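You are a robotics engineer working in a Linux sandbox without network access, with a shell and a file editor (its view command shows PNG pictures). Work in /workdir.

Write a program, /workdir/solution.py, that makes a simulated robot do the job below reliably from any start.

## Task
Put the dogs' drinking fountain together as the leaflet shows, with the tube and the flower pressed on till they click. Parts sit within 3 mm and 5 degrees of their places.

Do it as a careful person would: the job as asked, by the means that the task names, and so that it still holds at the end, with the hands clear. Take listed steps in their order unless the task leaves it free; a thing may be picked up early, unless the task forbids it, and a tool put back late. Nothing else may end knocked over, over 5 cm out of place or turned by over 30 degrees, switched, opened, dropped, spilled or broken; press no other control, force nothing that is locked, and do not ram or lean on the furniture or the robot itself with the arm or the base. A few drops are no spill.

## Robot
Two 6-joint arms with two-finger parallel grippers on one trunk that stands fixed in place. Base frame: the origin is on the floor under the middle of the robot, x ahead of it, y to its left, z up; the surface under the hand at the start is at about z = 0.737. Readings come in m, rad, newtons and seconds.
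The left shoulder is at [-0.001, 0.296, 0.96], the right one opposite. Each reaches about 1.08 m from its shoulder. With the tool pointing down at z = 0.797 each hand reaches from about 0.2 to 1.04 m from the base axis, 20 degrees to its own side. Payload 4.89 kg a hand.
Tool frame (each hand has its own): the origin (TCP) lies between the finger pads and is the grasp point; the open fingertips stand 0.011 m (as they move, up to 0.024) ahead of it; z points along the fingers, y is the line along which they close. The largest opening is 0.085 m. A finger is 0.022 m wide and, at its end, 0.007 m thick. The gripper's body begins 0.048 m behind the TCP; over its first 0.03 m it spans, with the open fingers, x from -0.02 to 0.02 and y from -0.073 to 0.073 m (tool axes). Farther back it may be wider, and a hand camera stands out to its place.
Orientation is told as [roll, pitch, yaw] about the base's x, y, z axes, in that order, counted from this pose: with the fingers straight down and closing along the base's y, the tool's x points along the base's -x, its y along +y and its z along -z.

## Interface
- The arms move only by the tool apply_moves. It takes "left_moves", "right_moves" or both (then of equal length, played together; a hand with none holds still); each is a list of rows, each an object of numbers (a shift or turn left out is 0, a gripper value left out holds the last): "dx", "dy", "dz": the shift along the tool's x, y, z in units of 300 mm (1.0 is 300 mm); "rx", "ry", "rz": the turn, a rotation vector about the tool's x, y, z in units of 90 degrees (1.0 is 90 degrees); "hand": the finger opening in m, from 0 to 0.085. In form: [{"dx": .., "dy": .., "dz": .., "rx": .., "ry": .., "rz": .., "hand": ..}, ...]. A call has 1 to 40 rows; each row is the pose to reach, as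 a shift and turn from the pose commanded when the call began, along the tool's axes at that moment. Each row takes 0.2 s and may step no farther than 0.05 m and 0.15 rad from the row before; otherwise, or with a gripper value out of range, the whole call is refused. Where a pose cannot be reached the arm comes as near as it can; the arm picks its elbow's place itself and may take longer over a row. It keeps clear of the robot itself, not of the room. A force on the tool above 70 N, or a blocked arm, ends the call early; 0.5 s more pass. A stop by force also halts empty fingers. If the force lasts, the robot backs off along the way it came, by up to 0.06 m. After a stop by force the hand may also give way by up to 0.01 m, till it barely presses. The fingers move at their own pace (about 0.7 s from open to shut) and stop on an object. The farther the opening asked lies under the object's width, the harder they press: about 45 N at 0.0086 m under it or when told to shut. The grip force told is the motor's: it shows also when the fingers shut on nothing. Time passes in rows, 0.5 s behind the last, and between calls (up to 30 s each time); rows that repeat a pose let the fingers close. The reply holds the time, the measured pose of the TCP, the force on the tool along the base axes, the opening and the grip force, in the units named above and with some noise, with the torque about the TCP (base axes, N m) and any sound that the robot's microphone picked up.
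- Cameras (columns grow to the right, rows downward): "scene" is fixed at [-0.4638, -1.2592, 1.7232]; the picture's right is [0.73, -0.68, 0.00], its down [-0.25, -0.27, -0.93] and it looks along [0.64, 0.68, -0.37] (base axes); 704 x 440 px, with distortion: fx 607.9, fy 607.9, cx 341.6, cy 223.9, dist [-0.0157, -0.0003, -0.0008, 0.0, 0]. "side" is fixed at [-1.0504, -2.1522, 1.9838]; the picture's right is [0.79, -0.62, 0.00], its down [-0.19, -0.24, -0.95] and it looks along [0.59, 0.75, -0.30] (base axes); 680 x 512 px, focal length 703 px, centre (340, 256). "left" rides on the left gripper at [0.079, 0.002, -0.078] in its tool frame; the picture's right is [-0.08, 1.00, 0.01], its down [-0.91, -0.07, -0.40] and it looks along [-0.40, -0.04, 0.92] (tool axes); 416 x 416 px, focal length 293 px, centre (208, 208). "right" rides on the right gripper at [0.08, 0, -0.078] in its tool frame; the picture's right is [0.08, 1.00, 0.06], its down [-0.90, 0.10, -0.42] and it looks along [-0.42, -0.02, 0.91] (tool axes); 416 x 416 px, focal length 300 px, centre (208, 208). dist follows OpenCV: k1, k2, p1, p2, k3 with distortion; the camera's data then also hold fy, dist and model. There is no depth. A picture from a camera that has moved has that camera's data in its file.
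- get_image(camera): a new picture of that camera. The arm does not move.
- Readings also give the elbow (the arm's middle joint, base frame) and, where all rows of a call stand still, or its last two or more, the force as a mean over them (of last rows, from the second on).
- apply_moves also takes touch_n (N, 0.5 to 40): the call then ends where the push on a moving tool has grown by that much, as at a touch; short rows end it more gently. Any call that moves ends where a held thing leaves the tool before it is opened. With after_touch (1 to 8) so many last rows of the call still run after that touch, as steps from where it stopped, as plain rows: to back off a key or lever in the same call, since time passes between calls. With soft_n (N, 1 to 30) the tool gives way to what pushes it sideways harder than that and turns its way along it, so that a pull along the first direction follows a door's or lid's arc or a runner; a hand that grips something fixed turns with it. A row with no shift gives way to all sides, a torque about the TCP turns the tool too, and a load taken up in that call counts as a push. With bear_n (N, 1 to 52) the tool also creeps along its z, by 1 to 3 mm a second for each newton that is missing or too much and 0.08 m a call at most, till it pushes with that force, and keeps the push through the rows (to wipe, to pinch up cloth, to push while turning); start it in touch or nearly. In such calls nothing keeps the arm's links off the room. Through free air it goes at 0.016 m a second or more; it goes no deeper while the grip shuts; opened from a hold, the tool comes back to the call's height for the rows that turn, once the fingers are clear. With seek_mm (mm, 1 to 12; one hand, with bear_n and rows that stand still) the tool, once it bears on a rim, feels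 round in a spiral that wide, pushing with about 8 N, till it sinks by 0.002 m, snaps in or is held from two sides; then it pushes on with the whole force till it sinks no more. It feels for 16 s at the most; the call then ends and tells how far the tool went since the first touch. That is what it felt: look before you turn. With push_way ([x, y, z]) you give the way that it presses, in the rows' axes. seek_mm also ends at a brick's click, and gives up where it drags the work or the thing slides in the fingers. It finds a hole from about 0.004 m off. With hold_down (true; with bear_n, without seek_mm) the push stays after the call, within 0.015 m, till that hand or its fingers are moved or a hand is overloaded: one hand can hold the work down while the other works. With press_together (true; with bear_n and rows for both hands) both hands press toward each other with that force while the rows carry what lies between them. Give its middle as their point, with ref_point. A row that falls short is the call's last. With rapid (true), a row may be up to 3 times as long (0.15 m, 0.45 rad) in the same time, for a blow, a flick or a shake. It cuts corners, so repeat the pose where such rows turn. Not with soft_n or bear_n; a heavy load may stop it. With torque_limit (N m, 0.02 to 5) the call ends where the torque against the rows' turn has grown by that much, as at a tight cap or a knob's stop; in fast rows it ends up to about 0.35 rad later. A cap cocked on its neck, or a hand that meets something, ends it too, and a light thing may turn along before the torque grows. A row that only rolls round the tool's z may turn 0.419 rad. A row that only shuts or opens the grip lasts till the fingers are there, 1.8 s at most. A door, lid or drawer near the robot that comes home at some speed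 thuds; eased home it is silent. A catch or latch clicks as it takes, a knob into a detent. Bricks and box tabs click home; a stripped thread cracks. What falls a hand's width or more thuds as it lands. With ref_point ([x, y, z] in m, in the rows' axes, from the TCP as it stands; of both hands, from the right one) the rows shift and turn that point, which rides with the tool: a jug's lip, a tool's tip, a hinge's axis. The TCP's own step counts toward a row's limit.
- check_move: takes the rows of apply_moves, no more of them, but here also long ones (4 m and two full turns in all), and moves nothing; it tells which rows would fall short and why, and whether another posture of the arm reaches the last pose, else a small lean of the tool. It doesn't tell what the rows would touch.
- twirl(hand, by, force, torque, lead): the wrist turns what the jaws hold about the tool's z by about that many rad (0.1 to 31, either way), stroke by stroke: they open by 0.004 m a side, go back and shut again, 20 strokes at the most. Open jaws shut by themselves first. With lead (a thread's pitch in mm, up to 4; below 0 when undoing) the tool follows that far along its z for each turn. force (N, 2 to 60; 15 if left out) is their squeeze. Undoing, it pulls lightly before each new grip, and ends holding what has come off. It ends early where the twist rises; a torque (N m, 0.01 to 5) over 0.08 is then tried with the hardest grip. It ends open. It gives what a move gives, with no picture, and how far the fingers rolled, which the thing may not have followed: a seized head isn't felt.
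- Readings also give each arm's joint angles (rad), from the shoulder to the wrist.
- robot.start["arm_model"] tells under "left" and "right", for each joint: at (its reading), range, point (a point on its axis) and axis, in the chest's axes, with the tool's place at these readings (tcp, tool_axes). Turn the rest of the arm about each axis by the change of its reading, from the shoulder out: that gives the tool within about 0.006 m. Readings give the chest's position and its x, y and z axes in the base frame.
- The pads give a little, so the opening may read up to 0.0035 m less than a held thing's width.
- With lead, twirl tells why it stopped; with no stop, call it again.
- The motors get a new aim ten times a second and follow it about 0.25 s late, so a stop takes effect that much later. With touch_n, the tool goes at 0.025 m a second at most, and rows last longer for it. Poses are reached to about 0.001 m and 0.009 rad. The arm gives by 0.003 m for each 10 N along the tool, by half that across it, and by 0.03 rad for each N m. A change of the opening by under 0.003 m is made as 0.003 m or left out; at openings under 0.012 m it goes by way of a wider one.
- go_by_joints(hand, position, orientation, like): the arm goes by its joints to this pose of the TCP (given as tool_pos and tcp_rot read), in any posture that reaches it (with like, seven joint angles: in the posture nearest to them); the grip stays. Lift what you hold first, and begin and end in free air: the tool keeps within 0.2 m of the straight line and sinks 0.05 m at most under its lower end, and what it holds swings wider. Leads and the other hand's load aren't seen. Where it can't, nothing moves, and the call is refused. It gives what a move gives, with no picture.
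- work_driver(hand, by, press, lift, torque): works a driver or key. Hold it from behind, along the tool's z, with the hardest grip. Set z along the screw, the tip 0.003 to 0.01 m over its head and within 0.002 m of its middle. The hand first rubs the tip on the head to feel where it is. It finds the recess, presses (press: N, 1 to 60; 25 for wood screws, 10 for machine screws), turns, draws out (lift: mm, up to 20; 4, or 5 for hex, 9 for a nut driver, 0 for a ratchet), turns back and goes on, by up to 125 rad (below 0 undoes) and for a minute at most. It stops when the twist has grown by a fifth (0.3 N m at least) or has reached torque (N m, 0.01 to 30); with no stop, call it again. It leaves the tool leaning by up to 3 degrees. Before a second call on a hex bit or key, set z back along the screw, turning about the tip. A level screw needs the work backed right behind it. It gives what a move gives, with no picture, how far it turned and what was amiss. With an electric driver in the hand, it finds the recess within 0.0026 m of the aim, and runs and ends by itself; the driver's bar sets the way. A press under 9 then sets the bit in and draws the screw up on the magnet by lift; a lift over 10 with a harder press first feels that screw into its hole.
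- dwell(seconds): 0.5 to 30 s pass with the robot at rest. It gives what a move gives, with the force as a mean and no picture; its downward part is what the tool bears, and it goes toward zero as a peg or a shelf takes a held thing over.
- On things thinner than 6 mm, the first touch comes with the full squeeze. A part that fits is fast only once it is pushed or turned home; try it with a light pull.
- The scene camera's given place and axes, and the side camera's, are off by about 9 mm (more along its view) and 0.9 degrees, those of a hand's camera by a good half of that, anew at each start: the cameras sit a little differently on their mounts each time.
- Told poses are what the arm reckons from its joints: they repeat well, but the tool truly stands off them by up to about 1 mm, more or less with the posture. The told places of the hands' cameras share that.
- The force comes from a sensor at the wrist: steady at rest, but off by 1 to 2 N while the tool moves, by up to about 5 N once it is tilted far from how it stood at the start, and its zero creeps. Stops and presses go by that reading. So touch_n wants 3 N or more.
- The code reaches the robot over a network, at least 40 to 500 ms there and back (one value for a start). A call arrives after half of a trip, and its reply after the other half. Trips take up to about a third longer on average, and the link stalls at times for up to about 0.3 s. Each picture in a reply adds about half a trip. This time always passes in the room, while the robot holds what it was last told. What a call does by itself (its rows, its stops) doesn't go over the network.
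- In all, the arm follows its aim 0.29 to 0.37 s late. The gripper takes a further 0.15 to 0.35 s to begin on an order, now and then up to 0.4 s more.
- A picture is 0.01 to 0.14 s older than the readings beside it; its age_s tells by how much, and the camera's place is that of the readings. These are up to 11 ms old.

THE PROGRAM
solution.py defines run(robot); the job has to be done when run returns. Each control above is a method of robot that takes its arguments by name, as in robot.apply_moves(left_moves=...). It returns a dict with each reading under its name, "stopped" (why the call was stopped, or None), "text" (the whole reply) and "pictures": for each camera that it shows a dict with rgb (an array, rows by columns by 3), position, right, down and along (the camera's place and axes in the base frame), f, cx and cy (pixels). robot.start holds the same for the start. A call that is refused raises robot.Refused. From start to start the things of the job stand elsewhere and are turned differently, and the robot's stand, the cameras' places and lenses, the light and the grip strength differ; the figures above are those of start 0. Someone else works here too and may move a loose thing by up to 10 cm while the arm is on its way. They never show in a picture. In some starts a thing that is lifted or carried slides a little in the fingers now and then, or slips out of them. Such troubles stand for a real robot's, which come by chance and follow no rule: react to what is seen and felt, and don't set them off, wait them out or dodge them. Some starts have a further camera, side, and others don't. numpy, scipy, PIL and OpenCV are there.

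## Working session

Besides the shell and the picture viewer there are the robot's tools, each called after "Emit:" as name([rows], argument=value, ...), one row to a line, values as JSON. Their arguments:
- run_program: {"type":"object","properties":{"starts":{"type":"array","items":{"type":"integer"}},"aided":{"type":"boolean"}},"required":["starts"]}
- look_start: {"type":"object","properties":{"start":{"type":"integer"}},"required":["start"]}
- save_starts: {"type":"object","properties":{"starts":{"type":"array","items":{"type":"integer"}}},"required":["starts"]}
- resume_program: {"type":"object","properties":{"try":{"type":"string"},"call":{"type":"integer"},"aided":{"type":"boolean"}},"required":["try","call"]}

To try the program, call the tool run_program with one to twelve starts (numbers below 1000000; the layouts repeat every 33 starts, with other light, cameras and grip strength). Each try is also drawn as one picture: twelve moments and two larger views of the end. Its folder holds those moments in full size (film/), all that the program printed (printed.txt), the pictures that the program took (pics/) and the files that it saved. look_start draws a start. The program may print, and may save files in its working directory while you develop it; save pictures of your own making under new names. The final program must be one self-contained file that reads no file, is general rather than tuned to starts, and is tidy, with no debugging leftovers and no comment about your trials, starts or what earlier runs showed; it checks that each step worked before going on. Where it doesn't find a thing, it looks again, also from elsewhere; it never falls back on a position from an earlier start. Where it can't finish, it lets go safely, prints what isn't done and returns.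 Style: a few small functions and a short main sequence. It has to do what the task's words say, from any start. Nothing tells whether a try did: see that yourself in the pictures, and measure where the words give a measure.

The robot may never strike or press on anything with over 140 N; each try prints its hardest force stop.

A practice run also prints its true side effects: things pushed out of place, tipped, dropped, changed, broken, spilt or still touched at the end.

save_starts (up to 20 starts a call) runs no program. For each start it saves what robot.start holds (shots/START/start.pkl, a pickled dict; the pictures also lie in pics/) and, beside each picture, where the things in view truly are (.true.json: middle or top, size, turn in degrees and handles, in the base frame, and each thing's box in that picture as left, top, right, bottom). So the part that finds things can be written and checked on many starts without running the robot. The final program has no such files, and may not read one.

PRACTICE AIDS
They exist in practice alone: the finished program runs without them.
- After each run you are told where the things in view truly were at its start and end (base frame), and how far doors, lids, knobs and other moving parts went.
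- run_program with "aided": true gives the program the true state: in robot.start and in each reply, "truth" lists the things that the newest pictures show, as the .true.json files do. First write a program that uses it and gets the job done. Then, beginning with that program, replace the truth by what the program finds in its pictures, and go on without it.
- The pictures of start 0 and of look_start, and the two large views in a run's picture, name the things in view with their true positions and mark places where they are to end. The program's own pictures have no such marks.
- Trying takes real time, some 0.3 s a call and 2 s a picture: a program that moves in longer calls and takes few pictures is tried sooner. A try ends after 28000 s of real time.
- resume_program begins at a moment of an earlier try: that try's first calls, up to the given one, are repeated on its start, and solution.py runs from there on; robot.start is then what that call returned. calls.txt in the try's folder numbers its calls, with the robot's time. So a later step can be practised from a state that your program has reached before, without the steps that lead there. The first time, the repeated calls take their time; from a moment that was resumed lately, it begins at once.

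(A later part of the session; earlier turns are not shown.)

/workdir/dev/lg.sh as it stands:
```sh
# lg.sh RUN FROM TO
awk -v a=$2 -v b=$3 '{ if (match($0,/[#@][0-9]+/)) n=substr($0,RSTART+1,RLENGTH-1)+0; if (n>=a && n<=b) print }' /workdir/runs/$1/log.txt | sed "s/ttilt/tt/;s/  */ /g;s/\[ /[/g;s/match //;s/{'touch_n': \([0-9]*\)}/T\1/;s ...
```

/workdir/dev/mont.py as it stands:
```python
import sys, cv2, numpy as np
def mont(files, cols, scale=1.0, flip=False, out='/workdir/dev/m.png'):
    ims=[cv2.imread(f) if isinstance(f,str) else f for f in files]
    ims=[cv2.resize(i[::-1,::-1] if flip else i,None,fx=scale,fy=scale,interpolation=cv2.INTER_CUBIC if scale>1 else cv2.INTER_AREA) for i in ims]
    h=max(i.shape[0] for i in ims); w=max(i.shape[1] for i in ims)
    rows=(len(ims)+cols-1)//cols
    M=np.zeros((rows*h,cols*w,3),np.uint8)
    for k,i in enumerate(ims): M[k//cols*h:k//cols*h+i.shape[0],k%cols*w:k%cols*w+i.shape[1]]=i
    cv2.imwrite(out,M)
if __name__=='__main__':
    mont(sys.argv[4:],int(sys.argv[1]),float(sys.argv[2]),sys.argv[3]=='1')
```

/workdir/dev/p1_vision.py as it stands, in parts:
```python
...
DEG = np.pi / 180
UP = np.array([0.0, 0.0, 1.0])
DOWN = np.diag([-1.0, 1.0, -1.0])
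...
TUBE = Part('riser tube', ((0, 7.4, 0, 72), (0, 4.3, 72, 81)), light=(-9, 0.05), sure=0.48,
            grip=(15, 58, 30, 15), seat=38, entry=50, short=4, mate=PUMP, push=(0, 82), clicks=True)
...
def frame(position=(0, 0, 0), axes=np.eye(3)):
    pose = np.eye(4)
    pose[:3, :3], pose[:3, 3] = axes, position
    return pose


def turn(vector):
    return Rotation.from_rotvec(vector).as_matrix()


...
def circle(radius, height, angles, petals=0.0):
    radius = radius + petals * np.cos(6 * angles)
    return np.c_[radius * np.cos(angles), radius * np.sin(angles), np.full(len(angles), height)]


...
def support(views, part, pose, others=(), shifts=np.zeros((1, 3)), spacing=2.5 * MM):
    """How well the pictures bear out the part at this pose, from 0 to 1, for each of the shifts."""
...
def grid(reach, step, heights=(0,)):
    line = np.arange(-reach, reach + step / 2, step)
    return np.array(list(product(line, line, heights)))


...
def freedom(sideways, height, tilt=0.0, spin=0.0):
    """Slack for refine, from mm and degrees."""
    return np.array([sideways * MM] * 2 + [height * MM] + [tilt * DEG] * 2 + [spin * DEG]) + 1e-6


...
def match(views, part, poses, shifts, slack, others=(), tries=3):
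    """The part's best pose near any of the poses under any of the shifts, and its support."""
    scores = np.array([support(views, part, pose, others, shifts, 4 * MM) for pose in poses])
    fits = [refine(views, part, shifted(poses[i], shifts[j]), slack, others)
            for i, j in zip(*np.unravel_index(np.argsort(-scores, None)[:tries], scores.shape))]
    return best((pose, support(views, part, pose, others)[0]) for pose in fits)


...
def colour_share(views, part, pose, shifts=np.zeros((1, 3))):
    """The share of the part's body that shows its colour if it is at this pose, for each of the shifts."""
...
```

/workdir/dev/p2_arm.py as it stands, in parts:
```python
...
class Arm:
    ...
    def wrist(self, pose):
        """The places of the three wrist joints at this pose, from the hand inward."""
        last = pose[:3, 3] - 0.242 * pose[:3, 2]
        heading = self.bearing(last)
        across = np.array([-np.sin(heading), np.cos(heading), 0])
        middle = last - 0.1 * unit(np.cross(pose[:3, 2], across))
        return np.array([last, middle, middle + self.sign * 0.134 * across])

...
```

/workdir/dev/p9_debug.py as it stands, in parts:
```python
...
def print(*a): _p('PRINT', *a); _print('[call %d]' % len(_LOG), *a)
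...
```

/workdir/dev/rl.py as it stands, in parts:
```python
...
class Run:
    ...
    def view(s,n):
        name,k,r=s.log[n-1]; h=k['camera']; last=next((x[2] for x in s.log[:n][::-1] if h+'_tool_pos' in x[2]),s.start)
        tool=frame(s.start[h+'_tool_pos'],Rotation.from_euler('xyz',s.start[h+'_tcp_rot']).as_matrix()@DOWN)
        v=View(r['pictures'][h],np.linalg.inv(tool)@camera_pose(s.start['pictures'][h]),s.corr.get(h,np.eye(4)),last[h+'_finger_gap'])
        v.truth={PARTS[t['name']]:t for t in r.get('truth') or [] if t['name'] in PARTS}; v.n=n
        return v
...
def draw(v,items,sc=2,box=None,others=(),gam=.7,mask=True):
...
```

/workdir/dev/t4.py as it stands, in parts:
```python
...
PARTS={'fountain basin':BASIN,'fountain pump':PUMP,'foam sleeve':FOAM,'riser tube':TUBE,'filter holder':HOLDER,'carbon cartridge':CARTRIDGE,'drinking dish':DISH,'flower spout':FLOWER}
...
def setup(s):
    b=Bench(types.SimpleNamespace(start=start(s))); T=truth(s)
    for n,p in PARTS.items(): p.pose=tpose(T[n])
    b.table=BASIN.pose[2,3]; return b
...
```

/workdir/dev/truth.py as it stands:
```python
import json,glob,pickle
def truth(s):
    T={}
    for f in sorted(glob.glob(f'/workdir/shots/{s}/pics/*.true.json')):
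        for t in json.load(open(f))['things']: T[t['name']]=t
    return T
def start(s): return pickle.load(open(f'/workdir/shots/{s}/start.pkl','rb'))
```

```bash
cd /workdir; sh dev/lg.sh 013_start31 65 82
```

```text
 @65 sight_fountain fountain 0.77 [821.4 -18.4 744.5] tilt 0.0 err [-0.6 0.6 0.5] tt 0
 @65 seated pump 0.61 [822. -18.4 750.5] tilt 0.1 err [1. 0.6 0.5] tt 0
 @65 seated pump 0.61 [819.9 -18. 753.4] tilt 0.3 err [-1.2 1. 3.4] tt 0
 @65 seated done True
 @65 choose_route bring foam sleeve direct cost 26 left lean 0 gap 76 goal tilt 0
#66 l move<travel [836.8 324.2 877.1] [0. 0. -0.5] F [-0.2 0.2 -0.2] gap 76.3 0N 
 @67 sight foam sleeve 0.82 [837.2 322.9 752.5] tilt 0.0 err [0.2 -0.1 0.5] tt 0
 @67 settle sight foam sleeve 0.82 [837.5 322.9 752.1] tilt 0.7 err [0.4 -0.1 0.1] tt 0
 @67 sight foam sleeve 0.82 [837.2 322.9 752.5] tilt 0.0 err [0.2 -0.1 0.5] tt 0
 @67 settle sight foam sleeve 0.82 [837.5 322.9 752. ] tilt 0.6 err [0.4 -0.1 0. ] tt 0
#68 l move<pick [836.5 322.6 820.4] [0. 0. -0.5] F [0. 0. 0.3] gap 76.3 0N 
 @69 sight foam sleeve 0.81 [837.1 322.7 752.5] tilt 0.0 err [0.1 -0.3 0.5] tt 0
 @69 settle sight foam sleeve 0.82 [837.2 322.8 752.6] tilt 0.8 err [0. -0.3 0.6] tt 0
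 @69 sight foam sleeve 0.87 [837.1 322.8 752.5] tilt 0.0 err [0.1 -0.2 0.5] tt 0
 @69 settle sight foam sleeve 0.87 [837.3 322.8 752.4] tilt 0.6 err [0.2 -0.3 0.4] tt 0
#70 l move<pick [836.8 322.4 815.1] [0. 0. -1.] F [-0.5 0. 0. ] gap 76.3 0N 
#71 l feel<pick<bring [837.4 322.7 776.9] [0. 0. -1.] F [-0.5 0. 0.2] gap 76.3 0N T5 
#72 l set_gap<pick<bring [837.5 322.7 776.6] [0. -0.1 -1. ] F [-0.1 0.1 0.2] gap 55.9 0N stopped in row 1: the held thing left the tool
#73 l set_gap<pick<bring [837.5 322.7 777.1] [0. -0.1 -1. ] F [0.1 0.1 1.5] gap 51.6 2N 
PRINT Trouble: the fingers missed the foam sleeve
#74 l set_gap<let_go<persist [837.5 322.7 777.1] [0. -0.1 -1. ] F [-0.1 0.2 0.1] gap 63.6 0N 
#75 l move<let_go [837.7 322.7 934.2] [0. -0.1 -1. ] F [-0.1 0. -0.6] gap 63.6 0N 
#76 l move<park [354.1 250.1 1040.3] [0.3 -0.1 -6.8] F [0.1 0.3 0. ] gap 63.6 0N 
#77 r move<travel [714.6 -84.1 1030.3] [-0.1 -0.1 18.7] F [0. -0.5 -0.2] gap 85.2 0N 
 @78 sight_fountain fountain 0.72 [821.5 -18.7 744.5] tilt 0.0 err [-0.5 0.3 0.5] tt 0
#79 r move<park [384.3 -520.7 1039.4] [0.3 -0.1 -40.2] F [-0.4 -0.1 -0.7] gap 85.2 0N 
#80 l move<travel [687.4 390.9 956.6] [-0.5 -13.6 -40.3] F [-0.4 0. -1. ] gap 85.2 0N stopped in row 13: the arm was blocked (forearm on something outside)
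PRINT Trouble: stopped in row 13: the arm was blocked (forearm on something outside)
#81 l move<park [354.5 250.3 1039.6] [0. -0.2 -6.8] F [-0.3 0.5 -0.5] gap 85.2 0N hardest press of base, trunk or arm so far: 36 N stops so far: 1
#82 r move<travel [714.2 -83.7 1030.7] [-0.1 -0.2 19.2] F [-0.2 -0.6 0.3] gap 85.2 0N hardest press of base, trunk or arm so far: 36 N stops so far: 1
```

```bash
cd /workdir; cat dev/rl.py; ls runs/013_start31 runs/013_start31/film; cat dev/t4.py
```

```text
"""load a run's log: views by call number"""
import pickle,re,sys,glob
from clean import *
from mont import mont
np.set_printoptions(precision=2,suppress=True,linewidth=170)
PARTS={'fountain basin':BASIN,'fountain pump':PUMP,'foam sleeve':FOAM,'riser tube':TUBE,'filter holder':HOLDER,'carbon cartridge':CARTRIDGE,'drinking dish':DISH,'flower spout':FLOWER}
BYNAME={p.name:p for p in PARTS.values()}; TN={p:n for n,p in PARTS.items()}
H={BASIN:80,PUMP:44,FOAM:24,TUBE:82,HOLDER:28,CARTRIDGE:18,DISH:32,FLOWER:28}
def vec(s): return np.array([float(x) for x in s.split()])
class Run:
    def __init__(s,name):
        s.dir='/workdir/runs/'+name; s.start,s.log=pickle.load(open(s.dir+'/log.pkl','rb')); s.txt=open(s.dir+'/log.txt').read().split('\n')
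        s.corr={}
        for l in s.txt:
            m=re.match(r'\s+@(\d+) solve_mount \w+ \[(.*?)\] \[(.*?)\]',l)
            if m: s.corr[s.log[int(m[1])-1][1]['camera']]=nudged(np.eye(4),np.r_[vec(m[2]),vec(m[3])]/1000)
    def view(s,n):
        name,k,r=s.log[n-1]; h=k['camera']; last=next((x[2] for x in s.log[:n][::-1] if h+'_tool_pos' in x[2]),s.start)
        tool=frame(s.start[h+'_tool_pos'],Rotation.from_euler('xyz',s.start[h+'_tcp_rot']).as_matrix()@DOWN)
        v=View(r['pictures'][h],np.linalg.inv(tool)@camera_pose(s.start['pictures'][h]),s.corr.get(h,np.eye(4)),last[h+'_finger_gap'])
        v.truth={PARTS[t['name']]:t for t in r.get('truth') or [] if t['name'] in PARTS}; v.n=n
        return v
    def fits(s):
        out=[]
        for l in s.txt:
            m=re.match(r'\s+@(\d+) (match|search) (\w+) ([a-z ]+?) (\d\.\d\d) \[(.*?)\]',l)
            if m: out.append((int(m[1]),m[3],BYNAME.get(m[4],BASIN),float(m[5]),frame(vec(m[6])/1000)))
        return out
def draw(v,items,sc=2,box=None,others=(),gam=.7,mask=True):
    im=(255*(v.image[:,:,::-1].clip(0)/255)**gam).astype(np.uint8); im=cv2.resize(im,None,fx=sc,fy=sc,interpolation=cv2.INTER_CUBIC)
    if mask: cs,_=cv2.findContours(cv2.resize(v.free,None,fx=sc,fy=sc).astype(np.uint8),cv2.RETR_LIST,cv2.CHAIN_APPROX_SIMPLE); cv2.drawContours(im,cs,-1,(0,255,255),1)
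    for p,pose in items:
        pts,_=v.contour(p,pose,[o for o in others if o is not p])
        for q in v.project(carried(pose,pts)): cv2.circle(im,tuple(np.round((q+.5)*sc-.5).clip(-999,9999).astype(int).tolist()),1 if sc>1.4 else 0,(0,0,255),-1)
    if box: im=im[int(box[0]*sc):int(box[1]*sc),int(box[2]*sc):int(box[3]*sc)]
    return im
runs/013_start31:
calls.txt
film
film.png
log.pkl
log.txt
pics
printed.txt
solution.py

runs/013_start31/film:
00_0s.png
01_21s.png
02_44s.png
03_69s.png
04_90s.png
05_109s.png
06_124s.png
07_147s.png
08_179s.png
09_216s.png
10_264s.png
11_301s.png
from clean import *
from truth import *
import types,sys,time
PARTS={'fountain basin':BASIN,'fountain pump':PUMP,'foam sleeve':FOAM,'riser tube':TUBE,'filter holder':HOLDER,'carbon cartridge':CARTRIDGE,'drinking dish':DISH,'flower spout':FLOWER}
def tpose(t): return frame(t['centre'][:2]+t['foot_top_z'][:1],turn([0,0,t['yaw']*DEG]))
def setup(s):
    b=Bench(types.SimpleNamespace(start=start(s))); T=truth(s)
    for n,p in PARTS.items(): p.pose=tpose(T[n])
    b.table=BASIN.pose[2,3]; return b
def legs(b,p):
    line=''
    for _ in range(4):
        try: r,home=choose_route(b,p)
        except Trouble: return line+' NONE'
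        line+=' %s%d'%(r.arm.side[0],round(np.arctan2(r.grasp[0,2],-r.grasp[2,2])/DEG))+('' if r.gap>p.width+.017 else 'g%d'%round((r.gap-p.width)*1000))+('' if home else '>%d'%round(tilt(r.goal)/DEG))
        p.pose=r.goal
        if home: return line
    return line+' LOOP'
if __name__=='__main__':
  for s in (0,1,5,6,8,16,19,29,32):
    b=setup(s); line=''
    for p in LEAFLET:
        line+=' | '+p.name[-4:]+legs(b,p); b.fitted.append(p)
    print(s,line)
```

View /workdir/runs/013_start31/film.png

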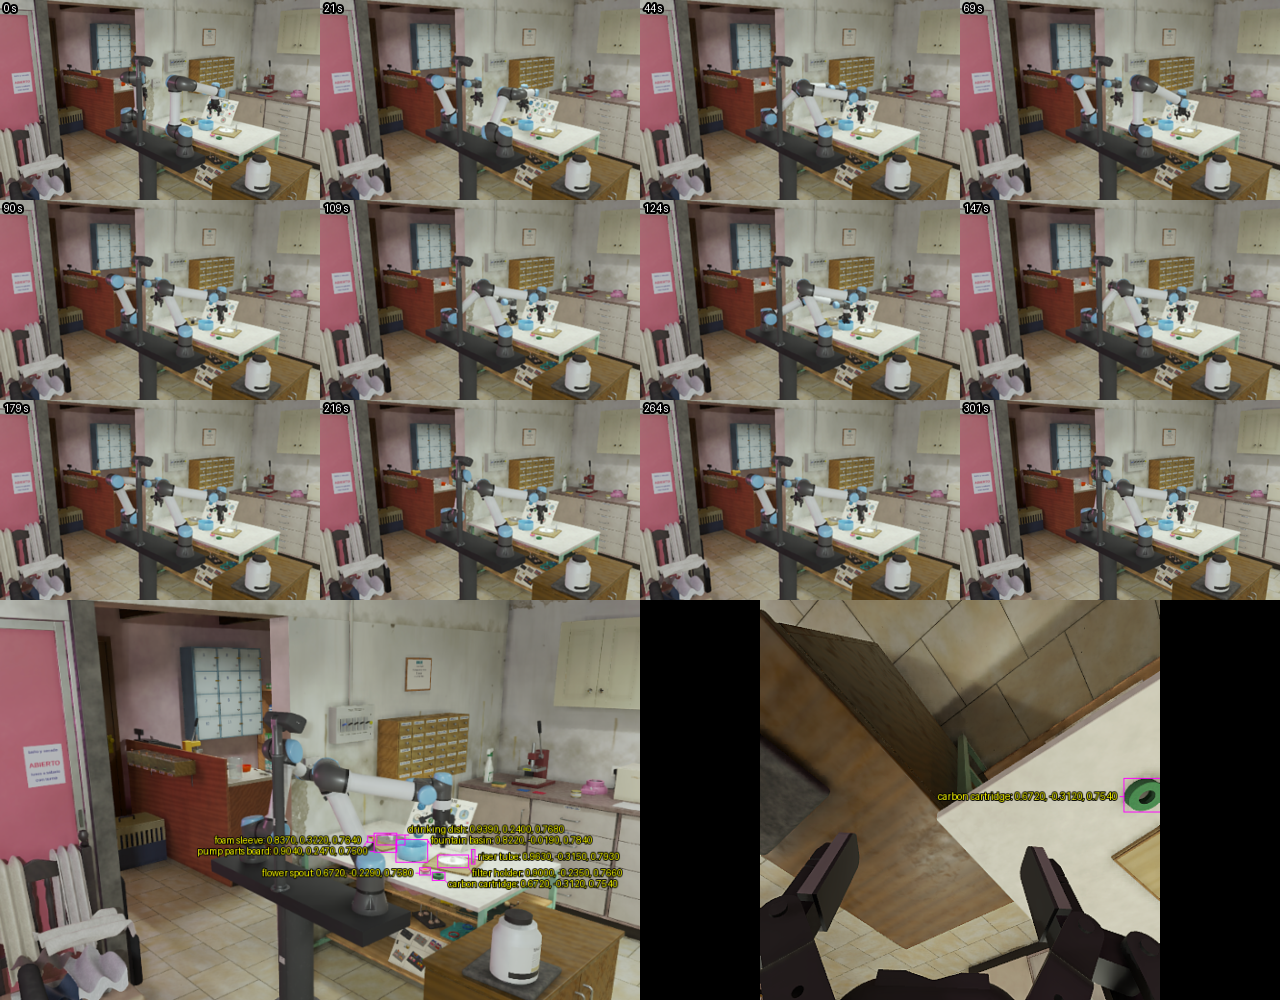

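```bash
cd /workdir/dev; cat > a1.py <<'E'
from rl import *
r=Run('013_start14')
vs=[r.view(32),r.view(34)]
false=frame((.4224,-.3166,.7403)); true=frame((.907,-.492,.749))
print(support(vs,TUBE,false),match(vs,TUBE,[true],grid(.003,.0015),freedom(3,.3)),colour_share(vs,TUBE,true))
mont([draw(v,[(TUBE,false),(TUBE,true)],sc=1.5) for v in vs],2)
E
python3 a1.py; cat mont.py; cat > a2.py <<'E'
from t4 import *
import collections
D=collections.defaultdict(list)
for s in range(33):
    T=truth(s); b=np.array(T['fountain basin']['centre'][:2])
    for n in PARTS:
        if n in T: D[n].append(np.array(T[n]['centre'][:2])-(b if 'basin' not in n else 0))
im=np.full((600,1000,3),255,np.uint8)
for i,(n,v) in enumerate(D.items()):
    v=np.array(v); print(n,v.min(0).round(2),v.max(0).round(2))
    if i:
        for x,y in v: cv2.putText(im,n.split()[-1][0] if 'fl' not in n else 'F',(int(500-y*1000),int(250-x*1000)),0,.5,[(0,0,0),(0,0,0),(0,160,200),(200,0,0),(120,120,120),(0,160,0),(200,0,200),(0,0,255)][i])
cv2.circle(im,(500,250),84,(0,0,0)); cv2.imwrite('m2.png',im)
E
python3 a2.py
```

```text
[0.53] (array([[ 1.  ,  0.  ,  0.  ,  0.91],
       [-0.  ,  1.  ,  0.  , -0.49],
       [-0.  , -0.  ,  1.  ,  0.75],
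       [ 0.  ,  0.  ,  0.  ,  1.  ]]), np.float64(0.5159664638092367)) [0.93]
import sys, cv2, numpy as np
def mont(files, cols, scale=1.0, flip=False, out='/workdir/dev/m.png'):
    ims=[cv2.imread(f) if isinstance(f,str) else f for f in files]
    ims=[cv2.resize(i[::-1,::-1] if flip else i,None,fx=scale,fy=scale,interpolation=cv2.INTER_CUBIC if scale>1 else cv2.INTER_AREA) for i in ims]
    h=max(i.shape[0] for i in ims); w=max(i.shape[1] for i in ims)
    rows=(len(ims)+cols-1)//cols
    M=np.zeros((rows*h,cols*w,3),np.uint8)
    for k,i in enumerate(ims): M[k//cols*h:k//cols*h+i.shape[0],k%cols*w:k%cols*w+i.shape[1]]=i
    cv2.imwrite(out,M)
if __name__=='__main__':
    mont(sys.argv[4:],int(sys.argv[1]),float(sys.argv[2]),sys.argv[3]=='1')
fountain basin [ 0.72 -0.3 ] [0.92 0.22]
fountain pump [-0.19  0.16] [0.07 0.28]
foam sleeve [-0.18  0.19] [0.09 0.43]
riser tube [-0.06 -0.38] [ 0.22 -0.27]
filter holder [-0.08 -0.26] [0.19 0.32]
carbon cartridge [-0.36 -0.36] [ 0.02 -0.15]
drinking dish [-0.08 -0.26] [0.16 0.33]
flower spout [-0.28 -0.38] [-0.04 -0.13]
```

View /workdir/dev/m.png

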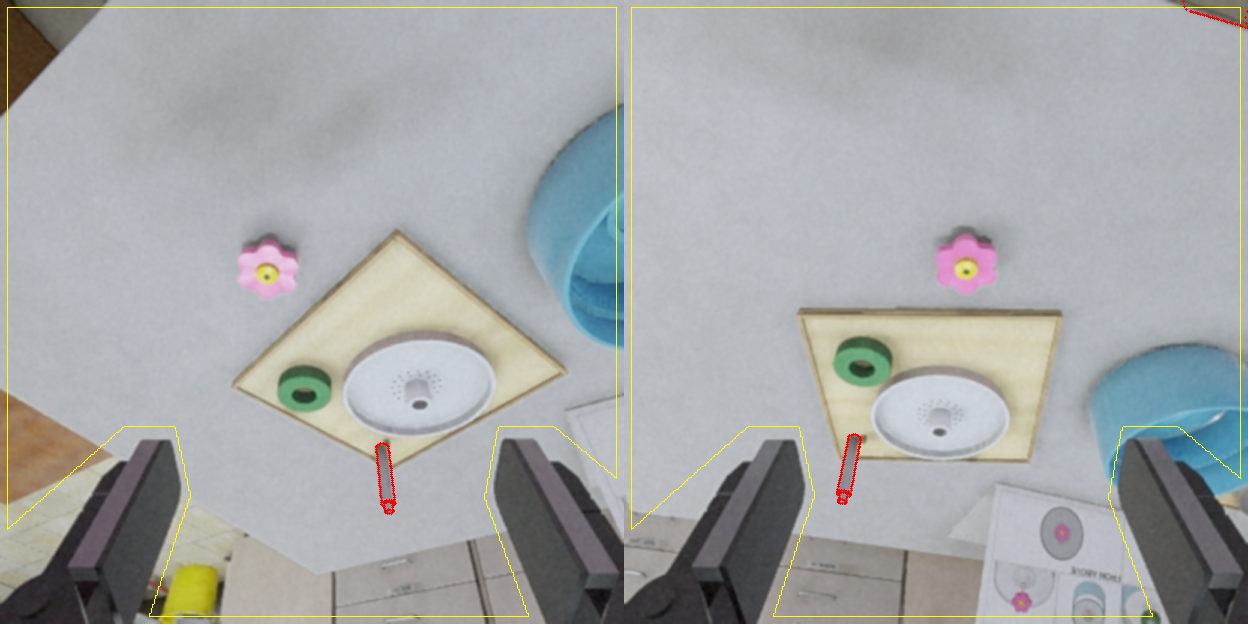

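View /workdir/dev/m2.png

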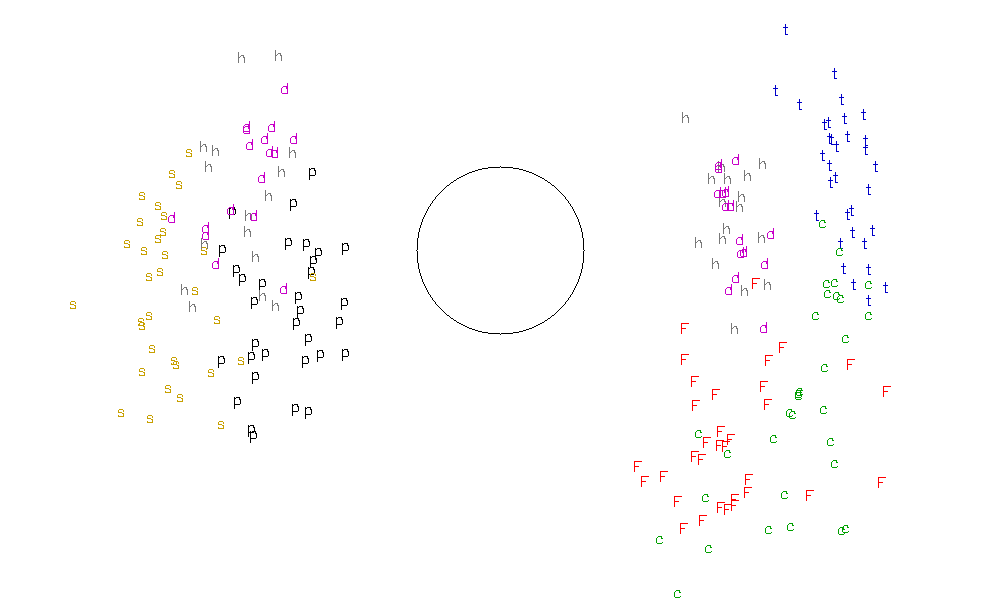

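```bash
cd /workdir/dev; cat truth.py; cat > a2.py <<'E'
from t4 import *
import collections
np.set_printoptions(precision=3,suppress=True,linewidth=170)
C=collections.Counter()
for s in range(33):
    C.update(truth(s).keys())
print(C)
b=setup(31)
pose=frame((.6874,.3909,.9566),Rotation.from_euler('xyz',[-0.5,-13.6,-40.3],degrees=True).as_matrix()@DOWN)
print(b.left.wrist(pose))
import pickle
st,log=pickle.load(open('../runs/013_start31/log.pkl','rb')); print(log[79][2]['left_elbow'])
for s in range(33):
    p=start(s)['pictures']['scene']; T=truth(s); print(s,np.array(p['position']),round(np.arctan2(p['along'][1],p['along'][0])/DEG),np.array(T['fountain basin']['centre'][:2]),np.array(T['foam sleeve']['centre'][:2])-T['fountain basin']['centre'][:2] if 'foam sleeve' in T else '')
E
python3 a2.py
```

```text
import json,glob,pickle
def truth(s):
    T={}
    for f in sorted(glob.glob(f'/workdir/shots/{s}/pics/*.true.json')):
        for t in json.load(open(f))['things']: T[t['name']]=t
    return T
def start(s): return pickle.load(open(f'/workdir/shots/{s}/start.pkl','rb'))
Counter({'fountain basin': 33, 'fountain pump': 33, 'foam sleeve': 33, 'filter holder': 33, 'carbon cartridge': 33, 'drinking dish': 33, 'riser tube': 33, 'flower spout': 33, 'spout parts board': 24, 'pump parts board': 21, 'fountain leaflet': 1})
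[[0.645 0.429 1.192]
 [0.549 0.405 1.179]
 [0.516 0.535 1.179]]
[0.184, 0.4439, 1.366]
0 [-0.464 -1.259  1.723] 47 [ 0.839 -0.239] [0.003 0.378]
1 [-0.424 -0.518  1.44 ] 31 [ 0.831 -0.219] [-0.059  0.432]
2 [-0.233 -1.968  1.946] 66 [ 0.802 -0.149] [-0.102  0.353]
3 [-0.315 -1.722  1.873] 68 [0.738 0.114] [-0.125  0.363]
4 [-0.769 -0.645  1.558] 31 [ 0.745 -0.241] [-0.025  0.345]
5 [-0.493 -1.826  1.907] 54 [ 0.793 -0.212] [0.073 0.333]
6 [-0.342 -1.789  1.607] 69 [0.832 0.179] [-0.179  0.283]
7 [-0.067 -1.714  2.239] 66 [ 0.873 -0.036] [-0.074  0.288]
8 [-0.672 -1.611  1.784] 50 [ 0.917 -0.131] [-0.03   0.356]
9 [-0.861 -0.793  1.894] 40 [ 0.794 -0.029] [0.041 0.346]
10 [-0.572 -1.173  1.679] 51 [ 0.842 -0.002] [-0.07   0.356]
11 [-0.493 -0.068  2.193] 36 [0.831 0.183] [-0.173  0.354]
12 [-0.551 -1.214  1.62 ] 46 [ 0.757 -0.181] [-0.004  0.301]
13 [-1.044 -2.178  1.613] 59 [0.875 0.024] [-0.166  0.384]
14 [ 0.289 -0.707  1.873] 50 [ 0.762 -0.154] [0.024 0.365]
15 [-0.43  -0.25   2.192] 37 [ 0.725 -0.056] [-0.004  0.361]
16 [-1.446 -1.15   1.859] 37 [ 0.899 -0.165] [-0.079  0.363]
17 [-0.951 -1.519  1.996] 55 [0.823 0.041] [-0.126  0.293]
18 [-0.441  0.156  2.233] 18 [ 0.762 -0.07 ] [0.03  0.341]
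19 [ 0.168 -0.322  2.115] 59 [0.843 0.217] [-0.151  0.324]
20 [ 0.161 -0.396  2.204] 54 [0.805 0.055] [-0.114  0.264]
21 [-0.769 -1.718  1.701] 50 [ 0.72  -0.209] [0.094 0.316]
22 [-0.945 -1.591  1.856] 53 [ 0.856 -0.048] [-0.114  0.331]
23 [-0.101 -1.5    1.649] 59 [ 0.836 -0.206] [-0.008  0.34 ]
24 [-0.629 -1.721  1.766] 54 [ 0.758 -0.158] [0.062 0.326]
25 [ 0.238 -0.451  2.12 ] 53 [ 0.777 -0.026] [-0.044  0.31 ]
26 [0.005 0.006 1.496] 4 [0.804 0.078] [-0.142  0.337]
27 [-0.654 -0.718  1.526] 36 [ 0.892 -0.213] [-0.118  0.329]
28 [-0.642 -1.098  1.743] 46 [ 0.883 -0.118] [-0.076  0.364]
29 [-0.865 -1.647  1.596] 46 [ 0.873 -0.276] [0.05  0.363]
30 [ 0.002 -0.003  1.496] -2 [ 0.751 -0.06 ] [0.008 0.347]
31 [-1.514 -1.883  1.762] 50 [ 0.822 -0.019] [0.015 0.342]
32 [-0.759 -0.663  1.698] 30 [ 0.876 -0.296] [-0.03   0.192]
```

```bash
cd /workdir/dev; cat > a2.py <<'E'
from t4 import *
import collections
D=collections.defaultdict(list)
for s in range(33):
    T=truth(s); b=np.array(T['fountain basin']['centre'][:2]); R=turn(np.arctan2(b[1],b[0])*UP)[:2,:2]
    for n in PARTS:
        if n in T: D[n].append((np.array(T[n]['centre'][:2])-(b if 'basin' not in n else 0))@R)
for i,(n,v) in enumerate(D.items()):
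    v=np.array(v); print(n,v.min(0).round(2),v.max(0).round(2),v.std(0).round(3))
print(np.sort(np.array(D['foam sleeve'])[:,1]).round(2))
E
python3 a2.py; cd ..; for s in 2 3 4 7 9 10 11 12 17 18; do echo "== $s"; grep -h "choose_route" runs/013_start$s/log.txt | sed 's/.*bring //;s/ goal tilt 0//;s/direct //;s/cost //;s/lean //' | tr '\n' ';'; echo; grep -c SLID runs/013_start$s/log.txt;  grep -c push_home runs/013_start$s/log.txt; done
```

```text
fountain basin [ 0.73 -0.  ] [0.93 0.  ] [0.056 0.   ]
fountain pump [-0.18  0.16] [0.03 0.3 ] [0.052 0.035]
foam sleeve [-0.19  0.17] [0.03 0.4 ] [0.055 0.041]
riser tube [-0.   -0.38] [ 0.24 -0.26] [0.065 0.027]
filter holder [-0.05 -0.26] [0.15 0.32] [0.052 0.249]
carbon cartridge [-0.33 -0.38] [ 0.06 -0.2 ] [0.11  0.047]
drinking dish [-0.06 -0.27] [0.12 0.33] [0.052 0.247]
flower spout [-0.31 -0.37] [ 0.01 -0.18] [0.067 0.046]
[0.17 0.27 0.28 0.29 0.29 0.3  0.31 0.31 0.32 0.32 0.33 0.33 0.33 0.33
 0.34 0.34 0.34 0.34 0.35 0.35 0.35 0.35 0.35 0.35 0.36 0.36 0.36 0.36
 0.36 0.38 0.38 0.39 0.4 ]
== 2
pump 32 right 0 gap 61;foam sleeve 27 left 10 gap 76;riser tube 27 right 0 gap 33;filter holder 25 right 0 gap 44;cartridge 11 right 0 gap 76;drinking dish 48 right 15 gap 48;flower 18 right 0 gap 71;
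1
0
== 3
pump 21 left 0 gap 61;foam sleeve 17 left 0 gap 76;riser tube 30 right 0 gap 33;filter holder 28 right 5 gap 44;cartridge 24 right 0 gap 76;drinking dish 20 left 0 gap 48;flower 25 right 0 gap 71;
0
0
== 4
pump 30 right 0 gap 61;foam sleeve 28 right 0 gap 76;riser tube 25 right 0 gap 33;filter holder 34 right 5 gap 44;filter holder 31 right 0 gap 44;cartridge 8 right 0 gap 76;drinking dish 21 right 0 gap 48;flower 14 right 0 gap 71;flower 13 right 0 gap 71;
2
0
== 7
pump 39 left 10 gap 61;foam sleeve 32 left 10 gap 76;riser tube 39 right 10 gap 33;filter holder 58 left 20 gap 44;cartridge 27 right 5 gap 76;drinking dish 38 right 10 gap 48;flower 22 right 5 gap 71;
0
8
== 9
pump 31 left 0 gap 61;foam sleeve 27 left 0 gap 76;riser tube 26 right 0 gap 33;filter holder 26 right 0 gap 44;cartridge 17 right 0 gap 76;drinking dish 33 left 5 gap 48;flower 25 right 0 gap 71;
0
4
== 10
pump 28 left 0 gap 61;foam sleeve 23 left 0 gap 76;riser tube 33 right 5 gap 33;filter holder 36 right 10 gap 44;cartridge 13 right 0 gap 76;drinking dish 35 left 10 gap 48;flower 22 right 0 gap 71;
1
0
== 11
pump 23 left 0 gap 61;foam sleeve 18 left 0 gap 76;riser tube relay 69 right 5 gap 33;riser tube 19 left 0 gap 33;filter holder 24 left 0 gap 44;cartridge 24 left 0 gap 76;drinking dish 49 left 15 gap 48;flower 28 left 0 gap 71;
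0
0
== 12
pump 33 right 0 gap 61;foam sleeve 28 left 5 gap 76;riser tube 24 right 0 gap 33;filter holder 23 right 0 gap 44;cartridge 10 right 0 gap 76;drinking dish 40 right 10 gap 48;flower 13 right 0 gap 71;
0
0
== 17
pump 29 left 0 gap 61;foam sleeve 19 left 0 gap 76;riser tube 33 right 5 gap 33;filter holder 25 left 0 gap 44;cartridge 18 right 0 gap 76;drinking dish 37 right 10 gap 48;flower 23 right 0 gap 71;
0
0
== 18
pump 28 left 0 gap 61;foam sleeve 26 left 0 gap 76;riser tube 24 right 0 gap 33;filter holder 23 right 0 gap 44;cartridge 19 right 0 gap 76;drinking dish 29 left 0 gap 48;flower 19 right 0 gap 71;
1
4
```

```bash
cd /workdir; sh dev/lg.sh 013_start4 101 122 | grep -v "sight "; echo;  sh dev/lg.sh 013_start4 175 190 | grep -v "sight "
```

```text
#101 r set_gap<pick<bring [840.3 46.7 784.6] [-0.2 -4.9 29.2] F [0.4 -0.2 1.2] gap 25.6 32N 
 @102 pick filter holder 0.77 [841.3 46.8 753.2] tilt 0.0 err [1.3 -1.2 0.2] tt 0
#103 r move<carry [840.3 46.9 911.4] [-0.3 -4.9 29.2] F [0.5 0.3 -1.3] gap 25.6 32N 
#104 r move<carry [816.7 -54.8 911.5] [-0.1 -5. 19. ] F [0.7 0.1 0.1] gap 16.0 0N stopped in row 4: the held thing left the tool
PRINT Trouble: stopped in row 4: the held thing left the tool
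#105 r set_gap<let_go<persist [816.8 -54.7 911.8] [-0.1 -5. 19. ] F [0.4 0.4 0.2] gap 28.5 0N 
#106 r move<let_go [816.7 -54.8 951.7] [-0.1 -5. 19. ] F [0.4 -0.1 -0.1] gap 28.5 0N 
#107 r move<travel [665.8 -262. 1058.2] [0.1 -0.2 3.5] F [0.6 0.4 -0.5] gap 84.8 0N 
 @108 sight_fountain fountain 0.79 [745.6 -242.9 745.3] tilt 0.0 err [0.6 -1.9 0.3] tt 0
#109 r move<travel [704.2 -7.4 978.7] [0. -15. -28.5] F [-0.1 -0.6 0.4] gap 84.8 0N 
#111 r move<travel [766. -83.9 1002.9] [-0.1 0.1 16.6] F [0. 0.4 0. ] gap 84.8 0N 
#113 r move<travel [770.8 -169.1 979. ] [-0.1 -15.2 61.5] F [0.7 0.5 -0.3] gap 84.8 0N 
 @114 search relocate filter holder 0.80 [835.8 11.3 753.2] tilt 0.0 err [0.8 -1.7 0.2] tt 0
 @114 choose_route bring filter holder direct cost 31 right lean 0 gap 44 goal tilt 0
#115 r move<travel [746. -243. 916.3] [0.1 0.1 -0.2] F [0.4 0.3 0. ] gap 84.8 0N 
 @116 sight_fountain fountain 0.81 [745.4 -242.8 745.3] tilt 0.0 err [0.4 -1.8 0.3] tt 0
 @116 refine sight_seat riser tube [745.7 -242.8 783.3] tilt 0.0 err [-0.3 -1.8 0.3] tt 0
#117 r move<travel [835.4 11.5 884.3] [0.1 0.2 13.3] F [0.8 0.5 0.4] gap 44.5 0N 
#119 r move<pick [835.7 11.5 826.3] [0.1 0.2 13.3] F [0.3 0. 0.2] gap 44.5 0N 
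#121 r move<pick [835.6 11.7 821.8] [0.1 0.2 13.8] F [0.3 0.3 0. ] gap 44.5 0N 
#122 r feel<pick<bring [836.6 12. 784.4] [0.1 0.2 13.8] F [0.3 0.3 -0.1] gap 44.5 0N T5 

#175 r feel<pick<bring [514.3 -400.1 770.5] [0.3 -0.1 -38.2] F [0. 0. 0.4] gap 71.2 0N T5 
#176 r set_gap<pick<bring [514.3 -400. 770.6] [-0.2 0.1 -38.2] F [-0.2 -0.1 0.5] gap 53.1 37N 
 @177 pick flower 0.64 [513.9 -400.4 745.3] tilt 0.0 err [-0.1 -1.4 0.3] tt 0
#178 r move<carry [513.8 -400.2 852.4] [-0.1 0.1 -38.2] F [0.2 0. -0.2] gap 41.3 0N stopped in row 5: the held thing left the tool
PRINT Trouble: stopped in row 5: the held thing left the tool
#179 r set_gap<let_go<persist [513.8 -400.2 852.8] [-0.2 0.1 -38.2] F [0.3 0.2 -0.3] gap 53.1 0N 
#180 r move<let_go [513.5 -400.1 935.2] [-0.2 0.1 -38.2] F [0.1 -0.2 -0.3] gap 53.1 0N 
#181 r move<travel [665.8 -260.3 1057.9] [-0.2 -0.3 3.7] F [-0.4 -0.5 -0.7] gap 85.1 0N 
 @182 sight_fountain fountain 0.74 [745.7 -242.3 745.3] tilt 0.0 err [0.7 -1.3 0.3] tt 0
#183 r move<travel [440. -301.4 979.6] [0. -15.1 -59.7] F [0.7 -0.1 0.2] gap 85.1 0N 
#185 r move<travel [454.2 -398.1 1003.5] [0. -0.1 -14.7] F [-0.3 0. -0.4] gap 85.1 0N 
#187 r move<travel [413.8 -473.1 979.6] [-0.1 -15.2 30.2] F [0.6 0.5 -0.2] gap 85.1 0N 
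 @188 search relocate flower 0.74 [529.9 -393.8 745.3] tilt 0.0 err [-0.1 -0.8 0.3] tt 0
 @188 choose_route bring flower direct cost 13 right lean 0 gap 71 goal tilt 0
#189 r move<travel [530.3 -393.9 870.7] [-0.1 -0.1 -31.3] F [0.2 0.1 0.1] gap 71.2 0N 
```

```bash
cd /workdir; for s in 7 9 18; do echo == $s; sh dev/lg.sh 013_start$s 0 999 | grep -E "feel<insert|feel<push|seated done F|SLID" | sed 's/\[[^]]*\] F/F/'; done; for s in 2 3 4 10 11 12 17; do echo == $s; sh dev/lg.sh 013_start$s 0 999 | grep -E "feel<insert|feel<push|seated done F|SLID"| sed 's/\[[^]]*\] F/F/'; done
```

```text
== 7
#91 r feel<insert<bring [872.9 -36.3 837.4] F [-3. -2.4 27.3] gap 14.8 51N T28 
#100 r feel<push_home<fit [880.6 -34.1 877.6] F [0.2 0. 1. ] gap 0.0 41N T10 TOUCH
#101 r feel<push_home<fit [882.3 -34.8 877. ] F [-0.7 0. 3.8] gap 0.0 41N T40 TOUCH heard: snap
#175 r feel<insert<bring [874.5 -35.4 869.5] F [-1.9 -1.9 25.8] gap 53.2 50N T28 
#184 r feel<push_home<fit [880.2 -33.8 896.9] F [0.9 -0.1 0.9] gap 0.0 41N T10 TOUCH
#185 r feel<push_home<fit [881.7 -33.8 895.7] F [-0.4 -0.5 2.1] gap 0.0 41N T40 TOUCH heard: snap
== 9
#93 r feel<insert<bring [796.5 -27.7 842.8] F [-1.2 0.4 3.3] gap 14.7 46N T28 TOUCH heard: snap
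#169 r feel<insert<bring [795.2 -28.8 874.1] F [-0.3 0.5 2.8] gap 53.6 46N T28 TOUCH
#177 r feel<push_home<fit [795.6 -28.1 900.8] F [0.1 0.3 1.6] gap 0.0 33N T10 TOUCH
#178 r feel<push_home<fit [795.9 -28.3 899.9] F [-0.5 0.8 3.1] gap 0.0 36N T40 TOUCH heard: snap
== 18
 @64 check_grip carry SLID col 0.82 [761. -71.3 852.8] tilt 0.8 err [-0.1 -1.2 -1.2] tt 0
#89 r feel<insert<bring [762.6 -69.7 850.5] F [0.5 -0.7 2.1] gap 14.9 46N T28 TOUCH heard: snap
#164 r feel<insert<bring [762.9 -69.4 882.9] F [-0.9 -1.2 4.5] gap 53.3 46N T28 TOUCH
#172 r feel<push_home<fit [762.9 -70.7 908.9] F [0.2 -1.3 3. ] gap 0.0 27N T10 TOUCH
#173 r feel<push_home<fit [763.2 -70.7 907.9] F [-0.3 -1.6 4.2] gap 0.0 36N T40 TOUCH heard: snap
== 2
 @65 check_grip carry SLID col 0.82 [804.3 -148.9 858.5] tilt 0.5 err [1.3 -0.8 -1.5] tt 0
#90 r feel<insert<bring [801.9 -148.8 854.8] F [-0.1 -0.1 2.5] gap 14.8 40N T28 TOUCH heard: snap
#163 r feel<insert<bring [804.4 -148.1 886.1] F [-0.1 0.1 2.6] gap 53.6 41N T28 TOUCH heard: snap
== 3
#92 r feel<insert<bring [739.5 114.5 842.3] F [-0.8 -0.7 3.1] gap 14.4 39N T28 TOUCH heard: snap
#167 r feel<insert<bring [740.7 114.5 873.3] F [-0.9 -0.5 3. ] gap 53.2 39N T28 TOUCH heard: snap
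== 4
 @44 check_grip carry SLID col 0.70 [745.7 -243. 850.5] tilt 0.3 err [0.6 -2. 0.5] tt 0
#88 r feel<insert<bring [747.1 -241.5 849.8] F [-1.1 0.5 3.7] gap 14.4 36N T28 TOUCH heard: snap
 @163 check_grip carry SLID col 0.82 [775.4 -242.3 872.1] tilt 0.9 err [0.2 -1.4 0.1] tt 0
#202 r feel<insert<bring [746.5 -241.3 881.3] F [0.4 -0.5 2.4] gap 53.1 37N T28 TOUCH heard: snap
== 10
 @67 check_grip carry SLID col 0.83 [842.9 -1.4 854.8] tilt 0.8 err [-0.2 0.5 -1.2] tt 0
#94 r feel<insert<bring [843.1 -2.6 851.3] F [-3.5 -0.3 26.8] gap 14.9 41N T28 heard: snap
#170 r feel<insert<bring [843. -2.8 883.6] F [-2.1 0.1 25.4] gap 53.6 41N T28 heard: snap
== 11
#112 l feel<insert<bring [831.9 183.4 852.1] F [-0.5 0.2 3.8] gap 14.8 40N T28 TOUCH heard: snap
#186 l feel<insert<bring [831.6 183.2 884.6] F [-0.5 0.5 3.8] gap 53.2 41N T28 TOUCH heard: snap
== 12
#91 r feel<insert<bring [758.7 -180.8 843. ] F [-1. 0.3 2.3] gap 15.0 38N T28 TOUCH heard: snap
#164 r feel<insert<bring [758.3 -180.9 873.2] F [-1. 0.3 2.5] gap 53.7 38N T28 TOUCH heard: snap
== 17
#90 r feel<insert<bring [823.2 41.2 845.8] F [0.1 0. 1. ] gap 14.8 46N T28 TOUCH heard: snap
#165 r feel<insert<bring [824. 41.5 876.8] F [-0.8 -0.2 2.6] gap 53.6 46N T28 TOUCH heard: snap
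```

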